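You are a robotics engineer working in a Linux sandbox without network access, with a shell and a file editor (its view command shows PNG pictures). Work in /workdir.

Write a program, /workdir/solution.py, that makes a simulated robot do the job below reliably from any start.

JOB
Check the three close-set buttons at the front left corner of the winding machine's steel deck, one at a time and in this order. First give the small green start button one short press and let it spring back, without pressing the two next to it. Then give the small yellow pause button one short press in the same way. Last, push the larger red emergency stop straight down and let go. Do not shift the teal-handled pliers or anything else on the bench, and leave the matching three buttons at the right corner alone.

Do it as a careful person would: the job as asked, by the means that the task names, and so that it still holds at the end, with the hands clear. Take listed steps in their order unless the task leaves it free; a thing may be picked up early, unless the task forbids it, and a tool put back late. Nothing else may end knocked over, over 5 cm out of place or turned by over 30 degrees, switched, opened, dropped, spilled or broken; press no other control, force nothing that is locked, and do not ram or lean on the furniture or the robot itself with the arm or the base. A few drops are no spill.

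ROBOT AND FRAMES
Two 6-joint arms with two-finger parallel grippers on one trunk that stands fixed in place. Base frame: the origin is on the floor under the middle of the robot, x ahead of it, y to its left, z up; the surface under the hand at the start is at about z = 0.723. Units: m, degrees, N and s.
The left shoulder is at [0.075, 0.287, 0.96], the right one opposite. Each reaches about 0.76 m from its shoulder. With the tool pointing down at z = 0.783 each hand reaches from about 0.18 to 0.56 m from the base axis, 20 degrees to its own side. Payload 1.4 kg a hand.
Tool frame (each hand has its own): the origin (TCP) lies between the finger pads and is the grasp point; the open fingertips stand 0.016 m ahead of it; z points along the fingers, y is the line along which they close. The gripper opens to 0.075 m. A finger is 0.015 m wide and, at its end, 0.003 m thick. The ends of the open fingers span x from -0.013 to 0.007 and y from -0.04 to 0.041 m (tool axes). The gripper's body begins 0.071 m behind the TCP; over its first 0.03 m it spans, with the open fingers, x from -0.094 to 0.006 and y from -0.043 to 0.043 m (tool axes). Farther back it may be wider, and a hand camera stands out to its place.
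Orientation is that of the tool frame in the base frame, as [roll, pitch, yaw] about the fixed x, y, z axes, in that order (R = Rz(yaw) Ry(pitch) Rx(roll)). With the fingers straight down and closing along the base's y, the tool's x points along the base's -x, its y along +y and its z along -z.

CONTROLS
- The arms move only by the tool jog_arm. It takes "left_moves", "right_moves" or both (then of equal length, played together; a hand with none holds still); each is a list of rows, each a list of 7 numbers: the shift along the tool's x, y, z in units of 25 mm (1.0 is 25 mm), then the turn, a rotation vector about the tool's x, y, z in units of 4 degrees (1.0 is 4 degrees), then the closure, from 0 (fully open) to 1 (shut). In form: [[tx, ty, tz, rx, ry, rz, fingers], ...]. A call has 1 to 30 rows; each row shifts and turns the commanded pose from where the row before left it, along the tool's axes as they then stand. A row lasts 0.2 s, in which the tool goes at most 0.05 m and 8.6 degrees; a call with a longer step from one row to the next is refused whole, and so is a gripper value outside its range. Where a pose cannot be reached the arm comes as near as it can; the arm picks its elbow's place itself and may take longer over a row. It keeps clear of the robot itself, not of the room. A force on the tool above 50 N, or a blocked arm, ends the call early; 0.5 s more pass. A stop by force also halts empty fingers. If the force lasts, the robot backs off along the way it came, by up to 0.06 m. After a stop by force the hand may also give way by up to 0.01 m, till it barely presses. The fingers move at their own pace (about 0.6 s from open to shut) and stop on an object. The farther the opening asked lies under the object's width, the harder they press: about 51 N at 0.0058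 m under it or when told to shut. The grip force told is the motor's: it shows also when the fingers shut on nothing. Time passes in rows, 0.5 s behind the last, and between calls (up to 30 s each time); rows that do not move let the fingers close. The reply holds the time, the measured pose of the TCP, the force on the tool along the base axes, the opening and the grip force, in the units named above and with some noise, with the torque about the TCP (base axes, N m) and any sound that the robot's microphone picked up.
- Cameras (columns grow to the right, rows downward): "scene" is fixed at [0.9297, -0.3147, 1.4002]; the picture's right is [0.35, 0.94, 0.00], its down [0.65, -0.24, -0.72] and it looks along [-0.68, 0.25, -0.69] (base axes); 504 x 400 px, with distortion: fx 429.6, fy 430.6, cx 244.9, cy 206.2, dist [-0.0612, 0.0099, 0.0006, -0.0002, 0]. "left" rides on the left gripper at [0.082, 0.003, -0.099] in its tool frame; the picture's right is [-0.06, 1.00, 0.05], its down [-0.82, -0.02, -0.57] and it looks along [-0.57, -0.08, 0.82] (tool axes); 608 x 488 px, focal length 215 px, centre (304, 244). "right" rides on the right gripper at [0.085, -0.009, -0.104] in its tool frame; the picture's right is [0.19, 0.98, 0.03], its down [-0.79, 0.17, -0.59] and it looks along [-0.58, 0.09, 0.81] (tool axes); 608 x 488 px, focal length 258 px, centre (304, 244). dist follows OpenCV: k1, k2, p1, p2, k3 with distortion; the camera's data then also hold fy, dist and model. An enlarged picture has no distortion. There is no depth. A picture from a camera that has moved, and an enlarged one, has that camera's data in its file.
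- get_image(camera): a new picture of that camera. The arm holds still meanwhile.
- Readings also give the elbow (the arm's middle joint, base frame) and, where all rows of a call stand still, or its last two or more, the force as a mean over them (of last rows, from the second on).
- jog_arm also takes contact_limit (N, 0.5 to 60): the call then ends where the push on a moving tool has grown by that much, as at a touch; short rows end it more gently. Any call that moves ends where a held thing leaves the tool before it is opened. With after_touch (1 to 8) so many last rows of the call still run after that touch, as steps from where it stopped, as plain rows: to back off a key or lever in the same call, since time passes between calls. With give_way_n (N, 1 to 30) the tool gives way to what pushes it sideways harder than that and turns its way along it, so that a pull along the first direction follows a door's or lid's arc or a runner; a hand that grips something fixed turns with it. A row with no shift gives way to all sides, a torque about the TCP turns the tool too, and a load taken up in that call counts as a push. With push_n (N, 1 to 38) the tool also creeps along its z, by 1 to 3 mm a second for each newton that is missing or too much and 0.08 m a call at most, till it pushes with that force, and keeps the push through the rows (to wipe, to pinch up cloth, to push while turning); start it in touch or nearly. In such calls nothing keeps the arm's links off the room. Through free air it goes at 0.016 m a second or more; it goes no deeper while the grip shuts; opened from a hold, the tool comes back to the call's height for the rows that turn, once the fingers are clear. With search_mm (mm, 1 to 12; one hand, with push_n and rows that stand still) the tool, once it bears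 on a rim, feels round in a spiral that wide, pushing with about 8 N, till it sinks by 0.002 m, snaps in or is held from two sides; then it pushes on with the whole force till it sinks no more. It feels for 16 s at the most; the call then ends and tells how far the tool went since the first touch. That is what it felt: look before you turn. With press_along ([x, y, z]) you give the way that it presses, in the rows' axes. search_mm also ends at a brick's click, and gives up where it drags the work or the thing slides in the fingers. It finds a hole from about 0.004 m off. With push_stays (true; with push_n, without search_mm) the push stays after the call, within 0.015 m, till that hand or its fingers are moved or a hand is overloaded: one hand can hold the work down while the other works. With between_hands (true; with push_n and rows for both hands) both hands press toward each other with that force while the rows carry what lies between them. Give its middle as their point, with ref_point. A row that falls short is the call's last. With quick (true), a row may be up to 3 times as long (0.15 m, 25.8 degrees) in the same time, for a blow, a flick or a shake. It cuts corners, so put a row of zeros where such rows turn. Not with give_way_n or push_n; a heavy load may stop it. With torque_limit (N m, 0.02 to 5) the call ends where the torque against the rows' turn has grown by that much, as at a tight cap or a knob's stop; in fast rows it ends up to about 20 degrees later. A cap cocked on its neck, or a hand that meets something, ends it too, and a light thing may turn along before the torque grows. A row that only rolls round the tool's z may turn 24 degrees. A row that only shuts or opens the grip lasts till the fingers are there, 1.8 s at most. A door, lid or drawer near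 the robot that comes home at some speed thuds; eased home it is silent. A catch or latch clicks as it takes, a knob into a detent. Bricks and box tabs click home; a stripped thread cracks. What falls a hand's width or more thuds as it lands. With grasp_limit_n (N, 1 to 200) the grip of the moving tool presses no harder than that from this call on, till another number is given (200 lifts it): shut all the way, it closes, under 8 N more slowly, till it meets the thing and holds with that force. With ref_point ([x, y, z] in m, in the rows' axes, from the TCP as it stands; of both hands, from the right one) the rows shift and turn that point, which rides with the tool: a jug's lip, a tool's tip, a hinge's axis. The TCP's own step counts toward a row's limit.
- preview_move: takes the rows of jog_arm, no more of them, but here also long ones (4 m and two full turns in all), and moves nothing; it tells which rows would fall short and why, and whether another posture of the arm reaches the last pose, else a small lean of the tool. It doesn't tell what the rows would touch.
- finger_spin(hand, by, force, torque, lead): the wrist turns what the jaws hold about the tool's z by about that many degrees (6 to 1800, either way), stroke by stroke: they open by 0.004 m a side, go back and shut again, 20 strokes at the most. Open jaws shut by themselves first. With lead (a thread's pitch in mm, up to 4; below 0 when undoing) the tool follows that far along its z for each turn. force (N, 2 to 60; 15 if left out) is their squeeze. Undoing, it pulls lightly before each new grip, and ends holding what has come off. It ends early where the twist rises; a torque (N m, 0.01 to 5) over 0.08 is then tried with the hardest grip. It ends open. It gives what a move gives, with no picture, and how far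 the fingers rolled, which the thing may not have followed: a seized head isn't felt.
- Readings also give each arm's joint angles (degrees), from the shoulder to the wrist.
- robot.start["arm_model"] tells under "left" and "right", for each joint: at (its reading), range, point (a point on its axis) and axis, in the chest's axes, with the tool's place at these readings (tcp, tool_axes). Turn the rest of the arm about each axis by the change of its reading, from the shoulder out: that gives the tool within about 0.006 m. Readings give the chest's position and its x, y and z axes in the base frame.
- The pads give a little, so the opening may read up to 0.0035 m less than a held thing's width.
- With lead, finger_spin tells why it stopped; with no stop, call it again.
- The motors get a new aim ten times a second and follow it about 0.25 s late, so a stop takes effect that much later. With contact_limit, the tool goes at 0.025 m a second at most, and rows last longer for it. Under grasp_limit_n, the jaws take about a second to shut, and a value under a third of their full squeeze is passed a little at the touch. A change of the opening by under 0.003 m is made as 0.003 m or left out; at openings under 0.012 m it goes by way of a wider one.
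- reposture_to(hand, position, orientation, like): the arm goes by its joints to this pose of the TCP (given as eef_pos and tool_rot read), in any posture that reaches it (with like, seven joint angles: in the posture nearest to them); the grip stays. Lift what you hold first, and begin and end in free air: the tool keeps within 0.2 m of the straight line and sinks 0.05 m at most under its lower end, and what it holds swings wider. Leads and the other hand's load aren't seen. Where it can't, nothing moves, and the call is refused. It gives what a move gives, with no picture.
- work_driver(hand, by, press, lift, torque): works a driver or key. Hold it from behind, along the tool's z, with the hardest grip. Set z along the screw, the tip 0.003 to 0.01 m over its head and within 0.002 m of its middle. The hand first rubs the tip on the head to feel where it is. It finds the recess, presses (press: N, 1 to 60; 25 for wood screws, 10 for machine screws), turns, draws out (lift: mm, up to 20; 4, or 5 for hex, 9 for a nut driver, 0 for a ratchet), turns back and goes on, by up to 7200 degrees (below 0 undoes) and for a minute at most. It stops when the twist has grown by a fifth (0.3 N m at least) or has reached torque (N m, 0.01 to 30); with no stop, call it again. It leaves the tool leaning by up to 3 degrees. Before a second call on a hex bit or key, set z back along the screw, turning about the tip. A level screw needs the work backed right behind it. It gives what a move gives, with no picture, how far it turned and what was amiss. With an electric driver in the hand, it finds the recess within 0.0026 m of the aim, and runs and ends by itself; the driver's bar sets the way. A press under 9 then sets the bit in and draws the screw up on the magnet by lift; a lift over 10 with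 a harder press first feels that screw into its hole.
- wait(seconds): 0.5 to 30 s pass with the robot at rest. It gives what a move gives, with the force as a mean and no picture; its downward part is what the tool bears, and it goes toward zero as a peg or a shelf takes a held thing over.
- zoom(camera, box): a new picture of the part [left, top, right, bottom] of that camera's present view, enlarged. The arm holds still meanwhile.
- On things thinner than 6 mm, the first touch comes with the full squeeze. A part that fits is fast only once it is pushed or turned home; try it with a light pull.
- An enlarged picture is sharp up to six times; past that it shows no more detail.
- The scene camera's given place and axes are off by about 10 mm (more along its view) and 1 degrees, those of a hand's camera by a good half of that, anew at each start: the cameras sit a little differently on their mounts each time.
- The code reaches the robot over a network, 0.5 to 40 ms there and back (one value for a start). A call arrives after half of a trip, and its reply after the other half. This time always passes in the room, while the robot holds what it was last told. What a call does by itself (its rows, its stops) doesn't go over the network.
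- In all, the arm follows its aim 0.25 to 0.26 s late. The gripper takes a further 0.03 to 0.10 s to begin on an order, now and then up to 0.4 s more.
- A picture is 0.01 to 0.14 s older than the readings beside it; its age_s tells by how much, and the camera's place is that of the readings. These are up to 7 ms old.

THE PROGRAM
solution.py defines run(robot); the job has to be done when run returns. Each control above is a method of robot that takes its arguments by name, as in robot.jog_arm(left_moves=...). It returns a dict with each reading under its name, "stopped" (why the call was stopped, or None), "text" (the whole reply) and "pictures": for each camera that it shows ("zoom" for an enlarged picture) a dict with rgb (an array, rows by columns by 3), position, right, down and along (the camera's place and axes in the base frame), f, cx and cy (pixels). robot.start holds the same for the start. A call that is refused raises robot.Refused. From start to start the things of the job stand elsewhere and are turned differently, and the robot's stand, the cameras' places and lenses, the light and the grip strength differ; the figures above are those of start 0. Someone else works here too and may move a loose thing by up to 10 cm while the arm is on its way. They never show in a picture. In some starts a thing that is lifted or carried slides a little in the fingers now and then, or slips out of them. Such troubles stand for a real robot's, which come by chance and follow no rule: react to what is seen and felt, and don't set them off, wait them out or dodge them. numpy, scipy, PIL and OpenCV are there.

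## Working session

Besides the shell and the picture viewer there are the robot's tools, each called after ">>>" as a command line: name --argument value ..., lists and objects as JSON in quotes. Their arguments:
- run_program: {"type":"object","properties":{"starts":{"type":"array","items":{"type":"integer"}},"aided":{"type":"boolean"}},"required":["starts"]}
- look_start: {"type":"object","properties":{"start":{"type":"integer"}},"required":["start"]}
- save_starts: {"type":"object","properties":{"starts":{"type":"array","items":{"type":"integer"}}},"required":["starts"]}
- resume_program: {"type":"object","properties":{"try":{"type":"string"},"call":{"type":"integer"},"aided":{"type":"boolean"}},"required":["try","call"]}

Start 0 reads:
time: 0.0
left_eef_pos: [0.2554, 0.094, 1.0159]
left_tool_rot: [-179.6, -0.1, 179.8]
left_wrist_force: [0.2, -0.2, 0.2]
left_wrist_torque: [-0.03, -0.07, 0.0]
left_finger_gap: 0.0751
left_finger_force: 0.1
left_joint angles: [40.5, 10.0, 0.0, 85.6, 84.3, 89.6, 40.4]
left_elbow: [0.1099, 0.2569, 1.2201]
right_eef_pos: [0.3308, -0.2154, 0.9829]
right_tool_rot: [179.3, 0.5, -180.0]
right_wrist_force: [-0.1, -1.6, -0.2]
right_wrist_torque: [-0.01, -0.01, 0.03]
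right_finger_gap: 0.0751
right_finger_force: 0.0
right_joint angles: [14.7, 11.1, 0.0, 91.6, 76.6, 89.4, 14.7]
right_elbow: [0.1291, -0.2821, 1.219]
chest position: [0.0, 0.0001, 0.9601]
chest axes: [[1.0, 0.0, 0.0], [0.0, 1.0, 0.0], [0.0, 0.0, 1.0]]
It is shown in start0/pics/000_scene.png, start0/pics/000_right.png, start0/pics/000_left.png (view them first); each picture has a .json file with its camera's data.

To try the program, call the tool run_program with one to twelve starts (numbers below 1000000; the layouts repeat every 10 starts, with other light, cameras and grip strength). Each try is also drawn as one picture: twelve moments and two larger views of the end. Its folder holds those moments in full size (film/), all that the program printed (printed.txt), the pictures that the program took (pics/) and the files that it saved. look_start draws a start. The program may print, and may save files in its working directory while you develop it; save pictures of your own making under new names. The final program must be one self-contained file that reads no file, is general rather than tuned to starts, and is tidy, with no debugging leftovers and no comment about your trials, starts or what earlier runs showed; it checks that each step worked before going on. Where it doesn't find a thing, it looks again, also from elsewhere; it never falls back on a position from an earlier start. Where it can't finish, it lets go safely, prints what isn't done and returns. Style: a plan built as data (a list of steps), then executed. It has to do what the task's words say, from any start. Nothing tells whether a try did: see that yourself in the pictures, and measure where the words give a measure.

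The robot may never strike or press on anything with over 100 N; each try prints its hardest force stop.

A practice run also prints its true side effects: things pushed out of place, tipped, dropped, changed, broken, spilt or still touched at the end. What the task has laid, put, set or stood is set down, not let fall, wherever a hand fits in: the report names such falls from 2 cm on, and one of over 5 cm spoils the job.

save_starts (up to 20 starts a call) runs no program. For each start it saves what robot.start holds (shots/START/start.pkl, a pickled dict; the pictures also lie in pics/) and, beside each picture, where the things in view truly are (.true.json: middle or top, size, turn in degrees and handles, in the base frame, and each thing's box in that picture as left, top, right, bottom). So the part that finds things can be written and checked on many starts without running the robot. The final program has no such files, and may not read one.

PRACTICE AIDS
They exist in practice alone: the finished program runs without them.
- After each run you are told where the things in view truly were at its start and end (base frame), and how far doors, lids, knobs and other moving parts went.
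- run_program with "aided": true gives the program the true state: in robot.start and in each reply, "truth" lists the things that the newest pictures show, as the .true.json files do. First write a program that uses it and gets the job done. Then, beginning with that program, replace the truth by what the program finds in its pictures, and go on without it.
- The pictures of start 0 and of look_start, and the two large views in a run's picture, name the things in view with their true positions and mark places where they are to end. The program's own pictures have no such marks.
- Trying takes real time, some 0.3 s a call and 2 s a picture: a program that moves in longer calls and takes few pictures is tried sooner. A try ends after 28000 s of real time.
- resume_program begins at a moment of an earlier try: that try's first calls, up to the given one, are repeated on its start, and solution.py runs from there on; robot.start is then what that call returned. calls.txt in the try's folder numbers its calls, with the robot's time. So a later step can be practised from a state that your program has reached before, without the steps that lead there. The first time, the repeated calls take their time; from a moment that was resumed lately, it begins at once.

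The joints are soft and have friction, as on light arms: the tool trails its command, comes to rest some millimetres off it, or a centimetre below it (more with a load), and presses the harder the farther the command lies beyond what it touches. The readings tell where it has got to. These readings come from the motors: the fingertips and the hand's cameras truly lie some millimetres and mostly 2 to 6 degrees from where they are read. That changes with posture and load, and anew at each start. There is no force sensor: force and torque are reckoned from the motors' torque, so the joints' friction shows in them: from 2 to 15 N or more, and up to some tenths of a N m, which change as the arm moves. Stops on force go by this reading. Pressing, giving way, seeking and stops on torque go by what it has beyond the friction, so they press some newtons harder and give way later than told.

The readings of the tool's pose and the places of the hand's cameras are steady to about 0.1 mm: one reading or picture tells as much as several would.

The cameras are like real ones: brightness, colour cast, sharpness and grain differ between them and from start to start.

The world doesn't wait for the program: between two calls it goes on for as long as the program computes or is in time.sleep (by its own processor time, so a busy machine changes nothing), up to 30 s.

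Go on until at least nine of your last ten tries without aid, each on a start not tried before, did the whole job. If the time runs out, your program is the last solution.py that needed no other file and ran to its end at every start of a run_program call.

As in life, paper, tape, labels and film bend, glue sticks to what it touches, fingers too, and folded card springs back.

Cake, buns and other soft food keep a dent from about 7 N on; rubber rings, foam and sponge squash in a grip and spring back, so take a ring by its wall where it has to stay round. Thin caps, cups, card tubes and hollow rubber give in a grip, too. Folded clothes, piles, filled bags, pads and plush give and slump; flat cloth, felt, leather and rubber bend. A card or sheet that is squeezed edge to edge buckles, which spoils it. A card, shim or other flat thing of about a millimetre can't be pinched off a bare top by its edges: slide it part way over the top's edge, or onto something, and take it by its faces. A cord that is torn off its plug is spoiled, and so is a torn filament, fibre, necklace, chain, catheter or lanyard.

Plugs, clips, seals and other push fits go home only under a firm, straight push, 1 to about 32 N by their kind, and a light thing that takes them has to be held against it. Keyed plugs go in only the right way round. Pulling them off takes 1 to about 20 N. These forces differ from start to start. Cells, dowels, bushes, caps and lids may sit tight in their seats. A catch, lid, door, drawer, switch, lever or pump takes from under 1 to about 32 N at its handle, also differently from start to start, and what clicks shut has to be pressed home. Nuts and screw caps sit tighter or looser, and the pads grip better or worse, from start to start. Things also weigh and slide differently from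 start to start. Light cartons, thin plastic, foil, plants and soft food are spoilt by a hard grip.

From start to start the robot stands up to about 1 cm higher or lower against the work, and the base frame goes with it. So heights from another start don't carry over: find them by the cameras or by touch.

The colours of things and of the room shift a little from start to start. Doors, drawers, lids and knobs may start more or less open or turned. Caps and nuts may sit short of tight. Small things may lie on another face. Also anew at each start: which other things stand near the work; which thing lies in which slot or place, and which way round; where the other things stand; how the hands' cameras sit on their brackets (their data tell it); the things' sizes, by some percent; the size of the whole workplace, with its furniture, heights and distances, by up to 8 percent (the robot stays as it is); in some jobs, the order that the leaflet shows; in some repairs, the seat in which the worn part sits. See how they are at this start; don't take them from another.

```bash
cd /workdir && ls -laR . | head -50 && cat start0/pics/*.json
```

```text
.:
total 16
drwxr-xr-x  4 agent agent 4096 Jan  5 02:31 .
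drwxr-xr-x 22 root  root  4096 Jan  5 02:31 ..
drwxr-xr-x  2 agent agent 4096 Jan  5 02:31 pics
drwxr-xr-x  3 agent agent 4096 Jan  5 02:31 start0

./pics:
total 8
drwxr-xr-x 2 agent agent 4096 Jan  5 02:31 .
drwxr-xr-x 4 agent agent 4096 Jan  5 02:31 ..

./start0:
total 12
drwxr-xr-x 3 agent agent 4096 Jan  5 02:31 .
drwxr-xr-x 4 agent agent 4096 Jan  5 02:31 ..
drwxr-xr-x 2 agent agent 4096 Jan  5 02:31 pics

./start0/pics:
total 1328
drwxr-xr-x 2 agent agent   4096 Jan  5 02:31 .
drwxr-xr-x 3 agent agent   4096 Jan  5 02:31 ..
-rw-r--r-- 1 agent agent    199 Jan  1  1970 000_left.json
-rw-r--r-- 1 agent agent 522018 Jan  1  1970 000_left.png
-rw-r--r-- 1 agent agent    200 Jan  1  1970 000_right.json
-rw-r--r-- 1 agent agent 444920 Jan  1  1970 000_right.png
-rw-r--r-- 1 agent agent    276 Jan  1  1970 000_scene.json
-rw-r--r-- 1 agent agent 364695 Jan  1  1970 000_scene.png
{"position": [0.1728, 0.0966, 1.1162], "right": [0.0662, 0.9961, -0.0581], "down": [0.8239, -0.0217, 0.5664], "along": [0.563, -0.0854, -0.8221], "f": 215.1, "cx": 304.0, "cy": 244.0, "age_s": 0.027}{"position": [0.2445, -0.2254, 1.0865], "right": [-0.1933, 0.9809, -0.0199], "down": [0.7856, 0.1669, 0.5958], "along": [0.5878, 0.0996, -0.8029], "f": 258.3, "cx": 304.0, "cy": 244.0, "age_s": 0.039}{"position": [0.9297, -0.3147, 1.4002], "right": [0.3502, 0.9367, 0.0], "down": [0.647, -0.2419, -0.7231], "along": [-0.6773, 0.2532, -0.6907], "f": 429.6, "cx": 244.9, "cy": 206.2, "fy": 430.6, "dist": [-0.0612, 0.0099, 0.0006, -0.0002, 0], "model": "radial", "age_s": 0.017}
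```

View /workdir/start0/pics/000_scene.png

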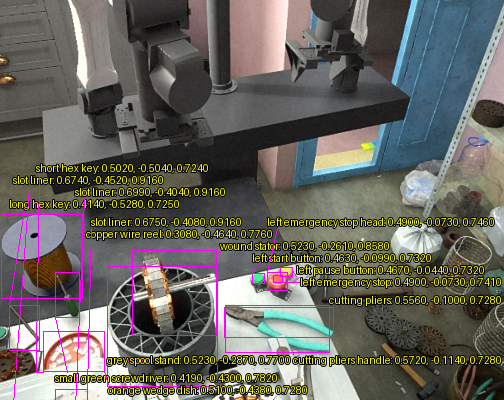

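View /workdir/start0/pics/000_left.png

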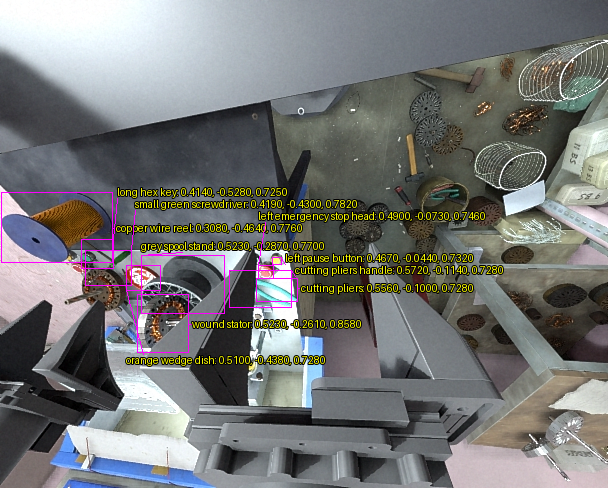

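View /workdir/start0/pics/000_right.png

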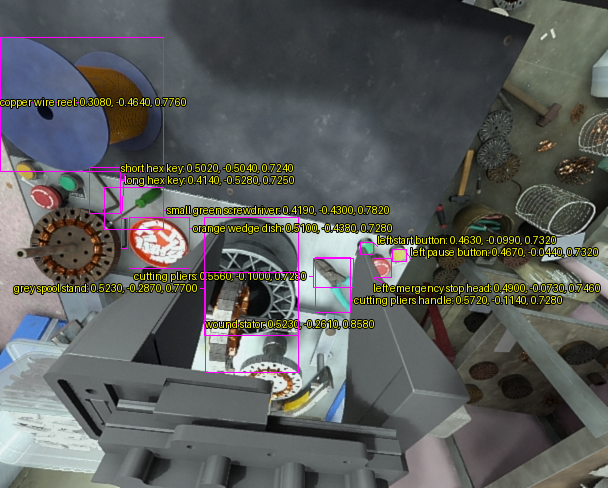

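>>> save_starts --starts '[0,1,2,3,4,5,6,7,8,9,10,11,12,13,14,15,16,17,18,19]'

```text
shots/0: start.pkl, pics/000_scene.true.json, pics/000_right.true.json, pics/000_left.true.json
shots/1: start.pkl, pics/000_scene.true.json, pics/000_right.true.json, pics/000_left.true.json
shots/2: start.pkl, pics/000_scene.true.json, pics/000_right.true.json, pics/000_left.true.json
shots/3: start.pkl, pics/000_scene.true.json, pics/000_right.true.json, pics/000_left.true.json
shots/4: start.pkl, pics/000_scene.true.json, pics/000_right.true.json, pics/000_left.true.json
shots/5: start.pkl, pics/000_scene.true.json, pics/000_right.true.json, pics/000_left.true.json
shots/6: start.pkl, pics/000_scene.true.json, pics/000_right.true.json, pics/000_left.true.json
shots/7: start.pkl, pics/000_scene.true.json, pics/000_right.true.json, pics/000_left.true.json
shots/8: start.pkl, pics/000_scene.true.json, pics/000_right.true.json, pics/000_left.true.json
shots/9: start.pkl, pics/000_scene.true.json, pics/000_right.true.json, pics/000_left.true.json
shots/10: start.pkl, pics/000_scene.true.json, pics/000_right.true.json, pics/000_left.true.json
shots/11: start.pkl, pics/000_scene.true.json, pics/000_right.true.json, pics/000_left.true.json
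shots/12: start.pkl, pics/000_scene.true.json, pics/000_right.true.json, pics/000_left.true.json
shots/13: start.pkl, pics/000_scene.true.json, pics/000_right.true.json, pics/000_left.true.json
shots/14: start.pkl, pics/000_scene.true.json, pics/000_right.true.json, pics/000_left.true.json
shots/15: start.pkl, pics/000_scene.true.json, pics/000_right.true.json, pics/000_left.true.json
shots/16: start.pkl, pics/000_scene.true.json, pics/000_right.true.json, pics/000_left.true.json
shots/17: start.pkl, pics/000_scene.true.json, pics/000_right.true.json, pics/000_left.true.json
shots/18: start.pkl, pics/000_scene.true.json, pics/000_right.true.json, pics/000_left.true.json
shots/19: start.pkl, pics/000_scene.true.json, pics/000_right.true.json, pics/000_left.true.json
```

```bash
cd /workdir && ls shots/0 shots/0/pics && cat shots/0/pics/000_scene.true.json && echo && cat shots/0/pics/000_right.true.json && python3 -c "
import pickle
d=pickle.load(open('shots/0/start.pkl','rb'))
for k,v in d.items():
    if k=='pictures':
        for c,p in v.items():
            print(c,{a:(b if a!='rgb' else b.shape) for a,b in p.items()})
    else: print(k,repr(v))
"
```

```text
shots/0:
pics
start.pkl

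shots/0/pics:
000_left.json
000_left.png
000_left.true.json
000_right.json
000_right.png
000_right.true.json
000_scene.json
000_scene.png
000_scene.true.json
{"time_s": 0.0, "things": [{"name": "left start button", "centre": [0.463, -0.099, 0.732], "moves": "slides", "axis": [0.0, 0.0, -1.0], "now": -0.0, "shut_open": [0.0, 0.004], "box": [252, 273, 264, 283]}, {"name": "left pause button", "centre": [0.467, -0.044, 0.732], "moves": "slides", "axis": [0.0, 0.0, -1.0], "now": -0.0, "shut_open": [0.0, 0.004], "box": [280, 267, 292, 276]}, {"name": "left emergency stop", "centre": [0.49, -0.073, 0.741], "handles": [[0.49, -0.073, 0.752]], "moves": "slides", "axis": [0.0, 0.0, -1.0], "now": -0.0, "shut_open": [0.0, 0.005], "box": [273, 275, 282, 282]}, {"name": "cutting pliers", "centre": [0.556, -0.1, 0.728], "size": [0.189, 0.041, 0.011], "yaw": -130.0, "tilt": 0, "foot_top_z": [0.723, 0.734], "box": [224, 307, 333, 337]}, {"name": "wound stator", "centre": [0.523, -0.261, 0.858], "size": [0.121, 0.121, 0.122], "yaw": 127.0, "tilt": 91, "foot_top_z": [0.796, 0.92], "box": [132, 250, 216, 335]}, {"name": "grey spool stand", "centre": [0.523, -0.287, 0.77], "size": [0.163, 0.163, 0.096], "yaw": -95.0, "tilt": 0, "foot_top_z": [0.723, 0.818], "box": [107, 266, 217, 386]}, {"name": "copper wire reel", "centre": [0.308, -0.464, 0.776], "size": [0.11, 0.11, 0.107], "yaw": 123.0, "tilt": 0, "foot_top_z": [0.723, 0.829], "box": [1, 214, 82, 298]}, {"name": "left emergency stop head", "centre": [0.49, -0.073, 0.746], "handles": [[0.49, -0.073, 0.747]], "moves": "turns", "axis": [0.0, 0.0, -1.0], "pivot": [0.49, -0.073, 0.751], "now": -0.0, "shut_open": [0.0, 45.0], "box": [267, 272, 287, 290]}, {"name": "small green screwdriver", "centre": [0.419, -0.43, 0.782], "size": [0.119, 0.014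, 0.014], "yaw": -14.0, "tilt": 90, "foot_top_z": [0.723, 0.841], "box": [55, 272, 79, 317]}, {"name": "cutting pliers handle", "centre": [0.572, -0.114, 0.728], "moves": "turns", "axis": [0.0, 0.0, 1.0], "pivot": [0.53, -0.145, 0.728], "now": -0.0, "shut_open": [0.0, -28.0], "box": [225, 305, 329, 352]}, {"name": "orange wedge dish", "centre": [0.51, -0.438, 0.728], "size": [0.094, 0.093, 0.012], "yaw": -95.0, "tilt": 0, "foot_top_z": [0.723, 0.734], "box": [43, 331, 104, 371]}, {"name": "slot liner", "centre": [0.675, -0.408, 0.916], "size": [0.032, 0.011, 0.002], "yaw": -81.0, "tilt": 0, "foot_top_z": [0.915, 0.917], "box": [55, 389, 87, 413]}, {"name": "long hex key", "centre": [0.414, -0.528, 0.725], "size": [0.103, 0.033, 0.005], "yaw": -152.0, "tilt": 0, "foot_top_z": [0.723, 0.727], "box": [9, 305, 39, 350]}, {"name": "slot liner", "centre": [0.699, -0.404, 0.916], "size": [0.032, 0.011, 0.002], "yaw": -75.0, "tilt": 0, "foot_top_z": [0.915, 0.917], "box": [75, 407, 93, 417]}, {"name": "slot liner", "centre": [0.674, -0.452, 0.916], "size": [0.032, 0.011, 0.002], "yaw": -99.0, "tilt": 0, "foot_top_z": [0.915, 0.917], "box": [13, 404, 45, 416]}, {"name": "short hex key", "centre": [0.502, -0.504, 0.724], "size": [0.061, 0.021, 0.003], "yaw": 169.0, "tilt": 0, "foot_top_z": [0.723, 0.726], "box": [36, 351, 43, 372]}]}
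{"time_s": 0.0, "things": [{"name": "left start button", "centre": [0.463, -0.099, 0.732], "moves": "slides", "axis": [0.0, 0.0, -1.0], "now": -0.0, "shut_open": [0.0, 0.004], "box": [360, 242, 373, 254]}, {"name": "left pause button", "centre": [0.467, -0.044, 0.732], "moves": "slides", "axis": [0.0, 0.0, -1.0], "now": -0.0, "shut_open": [0.0, 0.004], "box": [392, 249, 406, 261]}, {"name": "left emergency stop", "centre": [0.49, -0.073, 0.741], "handles": [[0.49, -0.073, 0.752]], "moves": "slides", "axis": [0.0, 0.0, -1.0], "now": -0.0, "shut_open": [0.0, 0.005]}, {"name": "cutting pliers", "centre": [0.556, -0.1, 0.728], "size": [0.189, 0.041, 0.011], "yaw": -130.0, "tilt": 0, "foot_top_z": [0.723, 0.734], "box": [313, 258, 353, 287]}, {"name": "wound stator", "centre": [0.523, -0.261, 0.858], "size": [0.121, 0.121, 0.122], "yaw": 127.0, "tilt": 91, "foot_top_z": [0.796, 0.92], "box": [205, 272, 298, 372]}, {"name": "grey spool stand", "centre": [0.523, -0.287, 0.77], "size": [0.163, 0.163, 0.096], "yaw": -95.0, "tilt": 0, "foot_top_z": [0.723, 0.818], "box": [204, 217, 298, 335]}, {"name": "copper wire reel", "centre": [0.308, -0.464, 0.776], "size": [0.11, 0.11, 0.107], "yaw": 123.0, "tilt": 0, "foot_top_z": [0.723, 0.829], "box": [0, 37, 163, 171]}, {"name": "left emergency stop head", "centre": [0.49, -0.073, 0.746], "handles": [[0.49, -0.073, 0.747]], "moves": "turns", "axis": [0.0, 0.0, -1.0], "pivot": [0.49, -0.073, 0.751], "now": -0.0, "shut_open": [0.0, 45.0], "box": [373, 258, 391, 277]}, {"name": "small green screwdriver", "centre": [0.419, -0.43, 0.782], "size": [0.119, 0.014, 0.014], "yaw": -14.0, "tilt": 90, "foot_top_z": [0.723, 0.841], "box": [104, 187, 163, 229]}, {"name": "cutting pliers handle", "centre": [0.572, -0.114, 0.728], "moves": "turns", "axis":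 [0.0, 0.0, 1.0], "pivot": [0.53, -0.145, 0.728], "now": -0.0, "shut_open": [0.0, -28.0], "box": [315, 257, 350, 312]}, {"name": "orange wedge dish", "centre": [0.51, -0.438, 0.728], "size": [0.094, 0.093, 0.012], "yaw": -95.0, "tilt": 0, "foot_top_z": [0.723, 0.734], "box": [129, 217, 189, 268]}, {"name": "slot liner", "centre": [0.675, -0.408, 0.916], "size": [0.032, 0.011, 0.002], "yaw": -81.0, "tilt": 0, "foot_top_z": [0.915, 0.917]}, {"name": "long hex key", "centre": [0.414, -0.528, 0.725], "size": [0.103, 0.033, 0.005], "yaw": -152.0, "tilt": 0, "foot_top_z": [0.723, 0.727], "box": [89, 167, 120, 213]}, {"name": "slot liner", "centre": [0.699, -0.404, 0.916], "size": [0.032, 0.011, 0.002], "yaw": -75.0, "tilt": 0, "foot_top_z": [0.915, 0.917]}, {"name": "slot liner", "centre": [0.674, -0.452, 0.916], "size": [0.032, 0.011, 0.002], "yaw": -99.0, "tilt": 0, "foot_top_z": [0.915, 0.917]}, {"name": "short hex key", "centre": [0.502, -0.504, 0.724], "size": [0.061, 0.021, 0.003], "yaw": 169.0, "tilt": 0, "foot_top_z": [0.723, 0.726], "box": [121, 218, 127, 248]}]}stopped None
text 'time: 0.0\nleft_eef_pos: [0.2554, 0.094, 1.0159]\nleft_tool_rot: [-179.6, -0.1, 179.8]\nleft_wrist_force: [0.2, -0.2, 0.2]\nleft_wrist_torque: [-0.03, -0.07, 0.0]\nleft_finger_gap: 0.0751\nleft_finger_force: 0.1\nleft_joint angles: [40.5, 10.0, 0.0, 85.6, 84.3, 89.6, 40.4]\nleft_elbow: [0.1099, 0.2569, 1.2201]\nright_eef_pos: [0.3308, -0.2154, 0.9829]\nright_tool_rot: [179.3, 0.5, -180.0]\nright_wrist_force: [-0.1, -1.6, -0.2]\nright_wrist_torque: [-0.01, -0.01, 0.03]\nright_finger_gap: 0.0751\nright_finger_force: 0.0\nright_joint angles: [14.7, 11.1, 0.0, 91.6, 76.6, 89.4, 14.7]\nright_elbow: [0.1291, -0.2821, 1.219]\nchest position: [0.0, 0.0001, 0.9601]\nchest axes: [[1.0, 0.0, 0.0], [0.0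, 1.0, 0.0], [0.0, 0.0, 1.0]]'
time 0.0
left_eef_pos [0.2554, 0.094, 1.0159]
left_tool_rot [-179.6, -0.1, 179.8]
left_wrist_force [0.2, -0.2, 0.2]
left_wrist_torque [-0.03, -0.07, 0.0]
left_finger_gap 0.0751
left_finger_force 0.1
left_joint angles [40.5, 10.0, 0.0, 85.6, 84.3, 89.6, 40.4]
left_elbow [0.1099, 0.2569, 1.2201]
right_eef_pos [0.3308, -0.2154, 0.9829]
right_tool_rot [179.3, 0.5, -180.0]
right_wrist_force [-0.1, -1.6, -0.2]
right_wrist_torque [-0.01, -0.01, 0.03]
right_finger_gap 0.0751
right_finger_force 0.0
right_joint angles [14.7, 11.1, 0.0, 91.6, 76.6, 89.4, 14.7]
right_elbow [0.1291, -0.2821, 1.219]
chest position [0.0, 0.0001, 0.9601]
chest axes [[1.0, 0.0, 0.0], [0.0, 1.0, 0.0], [0.0, 0.0, 1.0]]
scene {'position': array([ 0.9297, -0.3147,  1.4002]), 'right': array([0.3502, 0.9367, 0.    ]), 'down': array([ 0.647 , -0.2419, -0.7231]), 'along': array([-0.6773,  0.2532, -0.6907]), 'f': 429.6, 'cx': 244.9, 'cy': 206.2, 'fy': 430.6, 'dist': array([-0.0612,  0.0099,  0.0006, -0.0002,  0.    ]), 'model': 'radial', 'age_s': 0.017, 'rgb': (400, 504, 3)}
right {'position': array([ 0.2445, -0.2254,  1.0865]), 'right': array([-0.1933,  0.9809, -0.0199]), 'down': array([0.7856, 0.1669, 0.5958]), 'along': array([ 0.5878,  0.0996, -0.8029]), 'f': 258.3, 'cx': 304.0, 'cy': 244.0, 'age_s': 0.039, 'rgb': (488, 608, 3)}
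left {'position': array([0.1728, 0.0966, 1.1162]), 'right': array([ 0.0662,  0.9961, -0.0581]), 'down': array([ 0.8239, -0.0217,  0.5664]), 'along': array([ 0.563 , -0.0854, -0.8221]), 'f': 215.1, 'cx': 304.0, 'cy': 244.0, 'age_s': 0.027, 'rgb': (488, 608, 3)}
arm_model {'left': {'at': [40.55, 9.96, 0.0, 85.6, 84.32, 89.63, 40.39], 'range': [[-148.0, 173.0], [-88.0, 118.0], [0.0, 0.0], [2.0, 175.0], [-88.0, 88.0], [2.0, 178.0], [-118.0, 118.0]], 'point': [[0.06, 0.3, -0.0409], [0.0752, 0.287, 0.0], [0.0752, 0.287, 0.0], [0.1099, 0.2573, 0.26], [0.2996, 0.095, 0.296], [0.3298, 0.0692, 0.2221], [0.2997, 0.0947, 0.1867]], 'axis': [[0.0, 0.0, -1.0], [0.6501, 0.7599, 0.0], [0.0, 0.0, 0.0], [0.6501, 0.7599, 0.0], [0.6501, 0.7599, 0.0], [0.7599, -0.6501, 0.0021], [0.0026, 0.0062, 1.0]], 'slides': [False, False, False, False, False, False, False], 'tcp': [0.2553, 0.094, 0.0558], 'tool_axes': [[-1.0, 0.0027, 0.0026], [0.0027, 1.0, -0.0063], [-0.0026, -0.0062, -1.0]]}, 'right': {'at': [14.74, 11.14, 0.0, 91.6, 76.63, 89.39, 14.72], 'range': [[-148.0, 173.0], [-88.0, 118.0], [0.0, 0.0], [2.0, 175.0], [-88.0, 88.0], [2.0, 178.0], [-118.0, 118.0]], 'point': [[0.06, -0.3, -0.0409], [0.0793, -0.2949, 0.0], [0.0793, -0.2949, 0.0], [0.1286, -0.2819, 0.259], [0.3725, -0.2177, 0.2636], [0.4115, -0.2075, 0.19], [0.3736, -0.2171, 0.1543]], 'axis': [[0.0, 0.0, 1.0], [-0.2544, 0.9671, 0.0], [0.0, 0.0, 0.0], [-0.2544, 0.9671, 0.0], [-0.2544, 0.9671, 0.0], [-0.967, -0.2544, -0.0111], [0.0081, 0.0131, -0.9999]], 'slides': [False, False, False, False, False, False, False], 'tcp': [0.3307, -0.2154, 0.0229], 'tool_axes': [[-1.0, -0.0003, -0.0081], [-0.0004, 0.9999, 0.0131], [0.0081, 0.0131, -0.9999]]}}
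```

```bash
cd /workdir && cat > dump.py <<'E'
import pickle,json,sys,numpy as np
from PIL import Image
for s in range(20):
    d=pickle.load(open(f'shots/{s}/start.pkl','rb'))
    T={}
    for c in ['scene','left','right']:
        for t in json.load(open(f'shots/{s}/pics/000_{c}.true.json'))['things']:
            T[t['name']]=t
    print('---',s,d['left_eef_pos'],d['right_eef_pos'],d['left_tool_rot'],d['right_tool_rot'],d['pictures']['scene']['position'],d['pictures']['scene']['along'],[d['pictures'][c]['f'] for c in ['scene','left','right']],[d['pictures'][c]['rgb'].shape for c in ['scene','left','right']])
    for n in T:
        if 'left' in n or 'right' in n or n in('cutting pliers','wound stator','grey spool stand'):
            print('   ',n,T[n]['centre'],T[n].get('handles',''),T[n].get('yaw',''),T[n].get('foot_top_z',''),T[n].get('now',''),T[n].get('shut_open',''))
    print('   ',[ (n,T[n]['centre']) for n in T if not('left' in n) and np.hypot(*(np.array(T[n]['centre'])-T['left emergency stop']['centre'])[:2])<0.25])
for c in ['scene','left','right']:
    for k in range(2):
        ims=[pickle.load(open(f'shots/{s}/start.pkl','rb'))['pictures'][c]['rgb'] for s in range(k*10,k*10+10)]
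        H=max(i.shape[0] for i in ims);W=max(i.shape[1] for i in ims)
        M=np.zeros((H*3,W*4,3),np.uint8)
        for i,im in enumerate(ims):
            M[i//4*H:i//4*H+im.shape[0],i%4*W:i%4*W+im.shape[1]]=im
        Image.fromarray(M).save(f'pics/m_{c}{k}.png')
E
python3 dump.py
```

```text
--- 0 [0.2554, 0.094, 1.0159] [0.3308, -0.2154, 0.9829] [-179.6, -0.1, 179.8] [179.3, 0.5, -180.0] [ 0.9297 -0.3147  1.4002] [-0.6773  0.2532 -0.6907] [429.6, 215.1, 258.3] [(400, 504, 3), (488, 608, 3), (488, 608, 3)]
    left start button [0.463, -0.099, 0.732]    -0.0 [0.0, 0.004]
    left pause button [0.467, -0.044, 0.732]    -0.0 [0.0, 0.004]
    left emergency stop [0.49, -0.073, 0.741] [[0.49, -0.073, 0.752]]   -0.0 [0.0, 0.005]
    cutting pliers [0.556, -0.1, 0.728]  -130.0 [0.723, 0.734]  
    wound stator [0.523, -0.261, 0.858]  127.0 [0.796, 0.92]  
    grey spool stand [0.523, -0.287, 0.77]  -95.0 [0.723, 0.818]  
    left emergency stop head [0.49, -0.073, 0.746] [[0.49, -0.073, 0.747]]   -0.0 [0.0, 45.0]
    [('cutting pliers', [0.556, -0.1, 0.728]), ('wound stator', [0.523, -0.261, 0.858]), ('grey spool stand', [0.523, -0.287, 0.77]), ('cutting pliers handle', [0.572, -0.114, 0.728])]
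--- 1 [0.3975, 0.3033, 0.8849] [0.3066, -0.2999, 0.8845] [179.6, 0.3, 180.0] [179.5, 0.3, 179.9] [0.9755 0.3025 1.6581] [-0.4698 -0.3896 -0.7921] [516.4, 258.1, 204.9] [(400, 504, 3), (488, 608, 3), (488, 608, 3)]
    left start button [0.649, -0.039, 0.83]    -0.0 [0.0, 0.004]
    left pause button [0.641, 0.023, 0.83]    -0.0 [0.0, 0.004]
    left emergency stop [0.673, -0.003, 0.84] [[0.673, -0.003, 0.852]]   -0.0 [0.0, 0.005]
    cutting pliers [0.717, 0.0, 0.825]  -86.0 [0.819, 0.832]  
    left emergency stop head [0.673, -0.003, 0.845] [[0.673, -0.003, 0.847]]   -0.0 [0.0, 45.0]
    [('cutting pliers', [0.717, 0.0, 0.825])]
--- 2 [0.2591, 0.0873, 0.9937] [0.2881, -0.1678, 0.9932] [179.0, -0.3, -179.9] [179.4, 0.0, 180.0] [0.9178 0.2513 1.2396] [-0.7475 -0.406  -0.5258] [479.7, 236.4, 251.3] [(400, 504, 3), (488, 608, 3), (488, 608, 3)]
    left start button [0.433, -0.038, 0.713]    -0.0 [0.0, 0.004]
    left pause button [0.439, 0.017, 0.713]    -0.0 [0.0, 0.004]
    left emergency stop [0.461, -0.012, 0.722] [[0.461, -0.012, 0.732]]   -0.0 [0.0, 0.005]
    cutting pliers [0.53, -0.04, 0.709]  77.0 [0.703, 0.714]  
    wound stator [0.488, -0.197, 0.835]  125.0 [0.775, 0.896]  
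    grey spool stand [0.487, -0.222, 0.75]  -96.0 [0.703, 0.797]  
    left emergency stop head [0.461, -0.012, 0.726] [[0.461, -0.012, 0.728]]   -0.0 [0.0, 45.0]
    right start button [0.38, -0.48, 0.713]    -0.0 [0.0, 0.004]
    [('cutting pliers', [0.53, -0.04, 0.709]), ('wound stator', [0.488, -0.197, 0.835]), ('grey spool stand', [0.487, -0.222, 0.75]), ('cutting pliers handle', [0.51, -0.035, 0.708])]
--- 3 [0.3107, 0.1181, 0.9722] [0.32, -0.0938, 0.9717] [-179.5, 0.1, 179.8] [-179.9, 0.2, -179.7] [0.4347 0.4433 1.495 ] [-0.0253 -0.5725 -0.8195] [516.4, 213.6, 207.8] [(400, 504, 3), (488, 608, 3), (488, 608, 3)]
    left start button [0.514, 0.001, 0.721]    -0.0 [0.0, 0.004]
    left pause button [0.511, 0.056, 0.721]    -0.0 [0.0, 0.004]
    left emergency stop [0.538, 0.03, 0.73] [[0.538, 0.03, 0.741]]   -0.0 [0.0, 0.005]
    cutting pliers [0.578, 0.013, 0.717]  -103.0 [0.712, 0.723]  
    wound stator [0.594, -0.15, 0.845]  134.0 [0.784, 0.907]  
    left emergency stop head [0.538, 0.03, 0.734] [[0.538, 0.03, 0.736]]   -0.0 [0.0, 45.0]
    grey spool stand [0.597, -0.175, 0.759]  -87.0 [0.712, 0.806]  
    [('cutting pliers', [0.578, 0.013, 0.717]), ('wound stator', [0.594, -0.15, 0.845]), ('grey spool stand', [0.597, -0.175, 0.759]), ('cutting pliers handle', [0.598, 0.008, 0.717])]
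--- 4 [0.2674, 0.0524, 1.006] [0.3216, -0.2277, 1.0046] [-179.8, 0.1, 179.8] [-179.5, -0.5, 180.0] [ 0.453  -0.7134  1.37  ] [-0.0354  0.8194 -0.5721] [506.2, 218.9, 258.4] [(400, 504, 3), (488, 608, 3), (488, 608, 3)]
    left start button [0.448, -0.103, 0.755]    -0.0 [0.0, 0.004]
    left pause button [0.453, -0.046, 0.755]    -0.0 [0.0, 0.004]
    left emergency stop [0.476, -0.075, 0.764] [[0.476, -0.075, 0.775]]   -0.0 [0.0, 0.005]
    cutting pliers [0.588, -0.101, 0.75]  44.0 [0.745, 0.756]  
    wound stator [0.509, -0.266, 0.882]  126.0 [0.819, 0.945]  
    grey spool stand [0.508, -0.293, 0.793]  -95.0 [0.745, 0.842]  
    left emergency stop head [0.476, -0.075, 0.768] [[0.476, -0.075, 0.77]]   -0.0 [0.0, 45.0]
    left wire guide carriage [0.689, -0.23, 0.804] [[0.619, -0.178, 0.758]]   0.0 [0.0, 0.029]
    right start button [0.405, -0.563, 0.755]    -0.0 [0.0, 0.004]
    [('cutting pliers', [0.588, -0.101, 0.75]), ('wound stator', [0.509, -0.266, 0.882]), ('grey spool stand', [0.508, -0.293, 0.793]), ('cutting pliers handle', [0.573, -0.086, 0.75])]
--- 5 [0.2821, 0.1773, 1.0054] [0.3045, -0.1325, 0.9686] [-179.8, -0.2, 180.0] [179.5, -0.2, -179.6] [1.2022 0.2416 1.5714] [-0.754  -0.19   -0.6287] [537.3, 228.0, 227.4] [(400, 504, 3), (488, 608, 3), (488, 608, 3)]
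    left start button [0.441, -0.002, 0.719]    -0.0 [0.0, 0.004]
    left pause button [0.442, 0.053, 0.719]    -0.0 [0.0, 0.004]
    cutting pliers [0.536, 0.012, 0.715]  -78.0 [0.709, 0.72]  
    wound stator [0.51, -0.156, 0.842]  130.0 [0.781, 0.903]  
    grey spool stand [0.511, -0.182, 0.756]  -91.0 [0.709, 0.803]  
    left emergency stop head [0.467, 0.026, 0.732] [[0.467, 0.026, 0.734]]   -0.0 [0.0, 45.0]
    right start button [0.427, -0.449, 0.719]    -0.0 [0.0, 0.004]
    left wire guide carriage [0.682, -0.11, 0.766] [[0.611, -0.064, 0.722]]   0.0 [0.0, 0.028]
    right emergency stop head [0.451, -0.476, 0.732] [[0.451, -0.476, 0.734]]   -0.0 [0.0, 45.0]Traceback (most recent call last):
  File "/workdir/dump.py", line 13, in <module>
    print('   ',[ (n,T[n]['centre']) for n in T if not('left' in n) and np.hypot(*(np.array(T[n]['centre'])-T['left emergency stop']['centre'])[:2])<0.25])
                                                                                                            ~^^^^^^^^^^^^^^^^^^^^^^^
KeyError: 'left emergency stop'
```

View /workdir/pics/m_scene0.png

```text
The path /workdir/pics/m_scene0.png does not exist. Please provide a valid path.
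```

View /workdir/pics/m_right0.png

```text
The path /workdir/pics/m_right0.png does not exist. Please provide a valid path.
```

```bash
cd /workdir && sed -i "s/T\['left emergency stop'\]\['centre'\]/[T[k] for k in T if k.startswith('left')][0]['centre']/" dump.py && python3 dump.py | tail -n +48 | grep -v "head\|^    \[" | cut -c1-220
```

```text
    left start button [0.441, -0.002, 0.719]    -0.0 [0.0, 0.004]
    left pause button [0.442, 0.053, 0.719]    -0.0 [0.0, 0.004]
    cutting pliers [0.536, 0.012, 0.715]  -78.0 [0.709, 0.72]  
    wound stator [0.51, -0.156, 0.842]  130.0 [0.781, 0.903]  
    grey spool stand [0.511, -0.182, 0.756]  -91.0 [0.709, 0.803]  
    right start button [0.427, -0.449, 0.719]    -0.0 [0.0, 0.004]
    left wire guide carriage [0.682, -0.11, 0.766] [[0.611, -0.064, 0.722]]   0.0 [0.0, 0.028]
--- 6 [0.3993, 0.2996, 0.8844] [0.3969, -0.2994, 0.8841] [179.6, 0.5, 179.5] [-179.7, 0.0, -179.5] [ 0.1491 -0.4156  1.5734] [ 0.4156  0.6049 -0.6793] [511.2, 256.0, 257.4] [(400, 504, 3), (488, 608, 3), (488, 608, 3)]
    left start button [0.557, -0.036, 0.824]    -0.0 [0.0, 0.004]
    left pause button [0.558, 0.027, 0.824]    -0.0 [0.0, 0.004]
    left emergency stop [0.586, -0.004, 0.834] [[0.586, -0.004, 0.846]]   -0.0 [0.0, 0.005]
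    cutting pliers [0.656, -0.013, 0.819]  -51.0 [0.813, 0.825]  
    grey spool stand [0.637, -0.243, 0.866]  -91.0 [0.813, 0.92]  
    wound stator [0.636, -0.213, 0.965]  130.0 [0.895, 1.035]  
    right start button [0.54, -0.549, 0.824]    -0.0 [0.0, 0.004]
    right emergency stop [0.567, -0.58, 0.834] [[0.567, -0.58, 0.846]]   -0.0 [0.0, 0.005]
    right wire guide carriage [0.815, -0.437, 0.878] [[0.733, -0.384, 0.828]]   0.0 [0.0, 0.032]
--- 7 [0.3971, 0.2994, 0.8848] [0.3971, -0.3008, 0.8841] [-179.5, 0.1, 179.8] [179.6, 0.0, 180.0] [ 1.0565 -0.2067  1.6493] [-0.5814  0.2103 -0.7859] [473.0, 209.9, 229.9] [(400, 504, 3), (488, 608, 3), (488, 608, 3)]
    left start button [0.6, -0.043, 0.835]    -0.0 [0.0, 0.004]
    left pause button [0.605, 0.019, 0.835]    -0.0 [0.0, 0.004]
    left emergency stop [0.631, -0.014, 0.845] [[0.631, -0.014, 0.857]]   -0.0 [0.0, 0.005]
    cutting pliers [0.678, -0.053, 0.83]  44.0 [0.824, 0.836]  
    grey spool stand [0.665, -0.254, 0.877]  -95.0 [0.824, 0.931]  
    wound stator [0.666, -0.224, 0.975]  126.0 [0.906, 1.045]  
    right start button [0.55, -0.551, 0.835]    -0.0 [0.0, 0.004]
--- 8 [0.3053, 0.1291, 0.9725] [0.296, -0.1547, 0.9717] [-180.0, -0.6, 179.9] [-179.6, 0.1, -179.8] [1.25   0.2402 1.5803] [-0.7416 -0.2393 -0.6267] [511.2, 205.9, 245.0] [(400, 504, 3), (488, 608, 3), (488, 608, 3)]
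    left start button [0.469, -0.064, 0.722]    -0.0 [0.0, 0.004]
    left pause button [0.47, -0.009, 0.722]    -0.0 [0.0, 0.004]
    cutting pliers [0.606, -0.053, 0.718]  90.0 [0.713, 0.724]  
    wound stator [0.538, -0.219, 0.846]  130.0 [0.785, 0.907]  
    grey spool stand [0.539, -0.245, 0.76]  -91.0 [0.713, 0.807]  
--- 9 [0.2651, 0.0585, 0.9618] [0.366, -0.209, 0.961] [-179.5, -0.1, 179.8] [-179.7, 0.1, -179.8] [ 0.8705 -0.0836  1.4639] [-0.6027  0.0601 -0.7957] [421.6, 205.6, 256.2] [(400, 504, 3), (488, 608, 3), (488, 608, 3)]
    left start button [0.472, -0.074, 0.711]    -0.0 [0.0, 0.004]
    left pause button [0.473, -0.02, 0.711]    -0.0 [0.0, 0.004]
    left emergency stop [0.497, -0.047, 0.72] [[0.497, -0.047, 0.731]]   -0.0 [0.0, 0.005]
    cutting pliers [0.595, -0.052, 0.707]  -87.0 [0.702, 0.713]  
    wound stator [0.539, -0.228, 0.833]  130.0 [0.773, 0.893]  
    grey spool stand [0.54, -0.253, 0.748]  -92.0 [0.702, 0.795]  
    left wire guide carriage [0.709, -0.183, 0.758] [[0.639, -0.137, 0.715]]   0.0 [0.0, 0.028]
--- 10 [0.2634, 0.0767, 0.9826] [0.2759, -0.1871, 1.0167] [179.8, 0.4, 180.0] [179.3, 0.2, 179.9] [ 0.96   -0.3512  1.3441] [-0.7179  0.303  -0.6267] [433.0, 230.4, 210.4] [(400, 504, 3), (488, 608, 3), (488, 608, 3)]
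    left start button [0.463, -0.099, 0.732]    -0.0 [0.0, 0.004]
    left pause button [0.467, -0.044, 0.732]    -0.0 [0.0, 0.004]
    left emergency stop [0.49, -0.073, 0.741] [[0.49, -0.073, 0.752]]   -0.0 [0.0, 0.005]
    cutting pliers [0.556, -0.1, 0.728]  -130.0 [0.723, 0.734]  
    wound stator [0.523, -0.261, 0.858]  127.0 [0.796, 0.92]  
    grey spool stand [0.523, -0.287, 0.77]  -95.0 [0.723, 0.818]  
--- 11 [0.398, 0.3015, 0.8843] [0.3063, -0.2993, 0.884] [179.9, 0.2, 179.9] [-179.8, 0.2, -179.6] [0.3037 0.5135 1.6676] [ 0.2377 -0.5286 -0.8149] [432.2, 211.9, 232.6] [(400, 504, 3), (488, 608, 3), (488, 608, 3)]
    left start button [0.649, -0.039, 0.83]    -0.0 [0.0, 0.004]
    left pause button [0.641, 0.023, 0.83]    -0.0 [0.0, 0.004]
    left emergency stop [0.673, -0.003, 0.84] [[0.673, -0.003, 0.852]]   -0.0 [0.0, 0.005]
    cutting pliers [0.717, 0.0, 0.825]  -86.0 [0.819, 0.832]  
--- 12 [0.3057, 0.1272, 0.995] [0.306, -0.1297, 0.963] [180.0, -0.7, 179.9] [179.4, 0.0, -179.7] [0.3631 0.6111 1.2647] [-0.0288 -0.8661 -0.499 ] [511.2, 255.8, 219.6] [(400, 504, 3), (488, 608, 3), (488, 608, 3)]
    left start button [0.433, -0.037, 0.713]    -0.0 [0.0, 0.004]
    left pause button [0.439, 0.017, 0.713]    -0.0 [0.0, 0.004]
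    left emergency stop [0.461, -0.012, 0.722] [[0.461, -0.012, 0.732]]   -0.0 [0.0, 0.005]
    cutting pliers [0.53, -0.04, 0.709]  77.0 [0.703, 0.714]  
    wound stator [0.488, -0.197, 0.835]  125.0 [0.775, 0.896]  
    grey spool stand [0.487, -0.222, 0.75]  -96.0 [0.703, 0.797]  
    left wire guide carriage [0.662, -0.165, 0.76] [[0.596, -0.114, 0.716]]   0.0 [0.0, 0.028]
--- 13 [0.3004, 0.1447, 0.9717] [0.3073, -0.1266, 0.9715] [-179.6, 0.0, 180.0] [179.6, -0.1, -179.7] [0.8262 0.195  1.495 ] [-0.516  -0.2997 -0.8025] [516.4, 205.0, 230.8] [(400, 504, 3), (488, 608, 3), (488, 608, 3)]
    left start button [0.514, 0.001, 0.721]    -0.0 [0.0, 0.004]
    left pause button [0.511, 0.056, 0.721]    -0.0 [0.0, 0.004]
    left emergency stop [0.538, 0.03, 0.73] [[0.538, 0.03, 0.741]]   -0.0 [0.0, 0.005]
    cutting pliers [0.578, 0.013, 0.717]  -103.0 [0.712, 0.723]  
    wound stator [0.594, -0.15, 0.845]  134.0 [0.784, 0.907]  
    grey spool stand [0.597, -0.175, 0.759]  -87.0 [0.712, 0.806]  
--- 14 [0.2606, 0.077, 1.0058] [0.3158, -0.2357, 1.0047] [-179.6, -0.2, 179.8] [-179.5, -0.6, -180.0] [ 0.9146 -0.6162  1.7834] [-0.476   0.457  -0.7514] [516.4, 243.3, 238.0] [(400, 504, 3), (488, 608, 3), (488, 608, 3)
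    left start button [0.448, -0.103, 0.755]    -0.0 [0.0, 0.004]
    left pause button [0.453, -0.046, 0.755]    -0.0 [0.0, 0.004]
    cutting pliers [0.588, -0.101, 0.75]  44.0 [0.745, 0.756]  
    wound stator [0.509, -0.266, 0.882]  126.0 [0.819, 0.945]  
    grey spool stand [0.508, -0.293, 0.793]  -95.0 [0.745, 0.842]  
    right start button [0.405, -0.563, 0.755]    -0.0 [0.0, 0.004]
    left wire guide carriage [0.689, -0.23, 0.804] [[0.619, -0.178, 0.758]]   0.0 [0.0, 0.029]
--- 15 [0.3361, 0.2048, 0.9688] [0.2516, -0.1011, 1.0092] [-179.7, -0.2, 180.0] [179.5, -0.3, -179.5] [0.9493 0.3527 1.2736] [-0.7442 -0.4247 -0.5155] [511.2, 236.3, 252.2] [(400, 504, 3), (488, 608, 3), (488, 608, 3)]
    left start button [0.441, -0.002, 0.719]    -0.0 [0.0, 0.004]
    left pause button [0.442, 0.053, 0.719]    -0.0 [0.0, 0.004]
    left emergency stop [0.467, 0.026, 0.728] [[0.467, 0.026, 0.738]]   -0.0 [0.0, 0.005]
    cutting pliers [0.536, 0.012, 0.715]  -78.0 [0.709, 0.72]  
    wound stator [0.51, -0.156, 0.842]  130.0 [0.781, 0.903]  
    grey spool stand [0.511, -0.182, 0.756]  -91.0 [0.709, 0.803]  
--- 16 [0.3997, 0.2978, 0.8852] [0.3972, -0.2994, 0.884] [-179.6, 0.6, 179.5] [-179.7, 0.0, -179.5] [0.2024 0.3522 1.6407] [ 0.3425 -0.5244 -0.7796] [506.2, 219.4, 213.0] [(400, 504, 3), (488, 608, 3), (488, 608, 3)]
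    left start button [0.557, -0.036, 0.824]    -0.0 [0.0, 0.004]
    left pause button [0.558, 0.027, 0.824]    -0.0 [0.0, 0.004]
    left emergency stop [0.586, -0.004, 0.834] [[0.586, -0.004, 0.846]]   -0.0 [0.0, 0.005]
    cutting pliers [0.656, -0.013, 0.819]  -51.0 [0.813, 0.825]  
    grey spool stand [0.637, -0.243, 0.866]  -91.0 [0.813, 0.92]  
    wound stator [0.636, -0.213, 0.965]  130.0 [0.895, 1.035]  
    right start button [0.54, -0.549, 0.824]    -0.0 [0.0, 0.004]
    right emergency stop [0.567, -0.58, 0.834] [[0.567, -0.58, 0.846]]   -0.0 [0.0, 0.005]
--- 17 [0.3972, 0.3003, 0.885] [0.3972, -0.2994, 0.8842] [-179.5, 0.1, -180.0] [-179.6, 0.0, -179.4] [1.0784 0.4631 1.4428] [-0.6036 -0.6103 -0.513 ] [506.2, 253.8, 230.6] [(400, 504, 3), (488, 608, 3), (488, 608, 3)]
    left start button [0.6, -0.043, 0.835]    -0.0 [0.0, 0.004]
    left pause button [0.605, 0.019, 0.835]    -0.0 [0.0, 0.004]
    left emergency stop [0.631, -0.014, 0.845] [[0.631, -0.014, 0.857]]   -0.0 [0.0, 0.005]
    cutting pliers [0.678, -0.053, 0.83]  44.0 [0.824, 0.836]  
    grey spool stand [0.665, -0.254, 0.877]  -95.0 [0.824, 0.931]  
    wound stator [0.666, -0.224, 0.975]  126.0 [0.906, 1.045]  
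    right pause button [0.539, -0.613, 0.835]    -0.0 [0.0, 0.004]
--- 18 [0.3173, 0.1029, 0.9723] [0.2872, -0.1707, 1.005] [179.4, -0.2, 180.0] [-179.6, 0.1, -179.8] [0.9349 0.1017 1.4217] [-0.6796 -0.1838 -0.7101] [459.8, 234.2, 231.4] [(400, 504, 3), (488, 608, 3), (488, 608, 3)]
    left start button [0.469, -0.064, 0.722]    -0.0 [0.0, 0.004]
    left pause button [0.47, -0.009, 0.722]    -0.0 [0.0, 0.004]
    left emergency stop [0.494, -0.036, 0.731] [[0.494, -0.036, 0.742]]   -0.0 [0.0, 0.005]
    cutting pliers [0.606, -0.054, 0.718]  90.0 [0.713, 0.724]  
    wound stator [0.538, -0.22, 0.846]  130.0 [0.785, 0.907]  
    grey spool stand [0.539, -0.245, 0.76]  -91.0 [0.713, 0.807]  
--- 19 [0.3196, 0.0913, 0.9619] [0.3028, -0.1404, 0.9608] [-179.6, -0.1, 179.8] [-179.8, 0.2, -179.8] [1.0074 0.1857 1.2906] [-0.7587 -0.3044 -0.576 ] [526.7, 244.6, 223.9] [(400, 504, 3), (488, 608, 3), (488, 608, 3)]
    left start button [0.472, -0.074, 0.711]    -0.0 [0.0, 0.004]
    left pause button [0.473, -0.02, 0.711]    -0.0 [0.0, 0.004]
    left emergency stop [0.497, -0.047, 0.72] [[0.497, -0.047, 0.731]]   -0.0 [0.0, 0.005]
    cutting pliers [0.595, -0.052, 0.707]  -87.0 [0.702, 0.713]  
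    wound stator [0.539, -0.228, 0.833]  130.0 [0.773, 0.893]  
    grey spool stand [0.54, -0.253, 0.748]  -92.0 [0.702, 0.795]  
```

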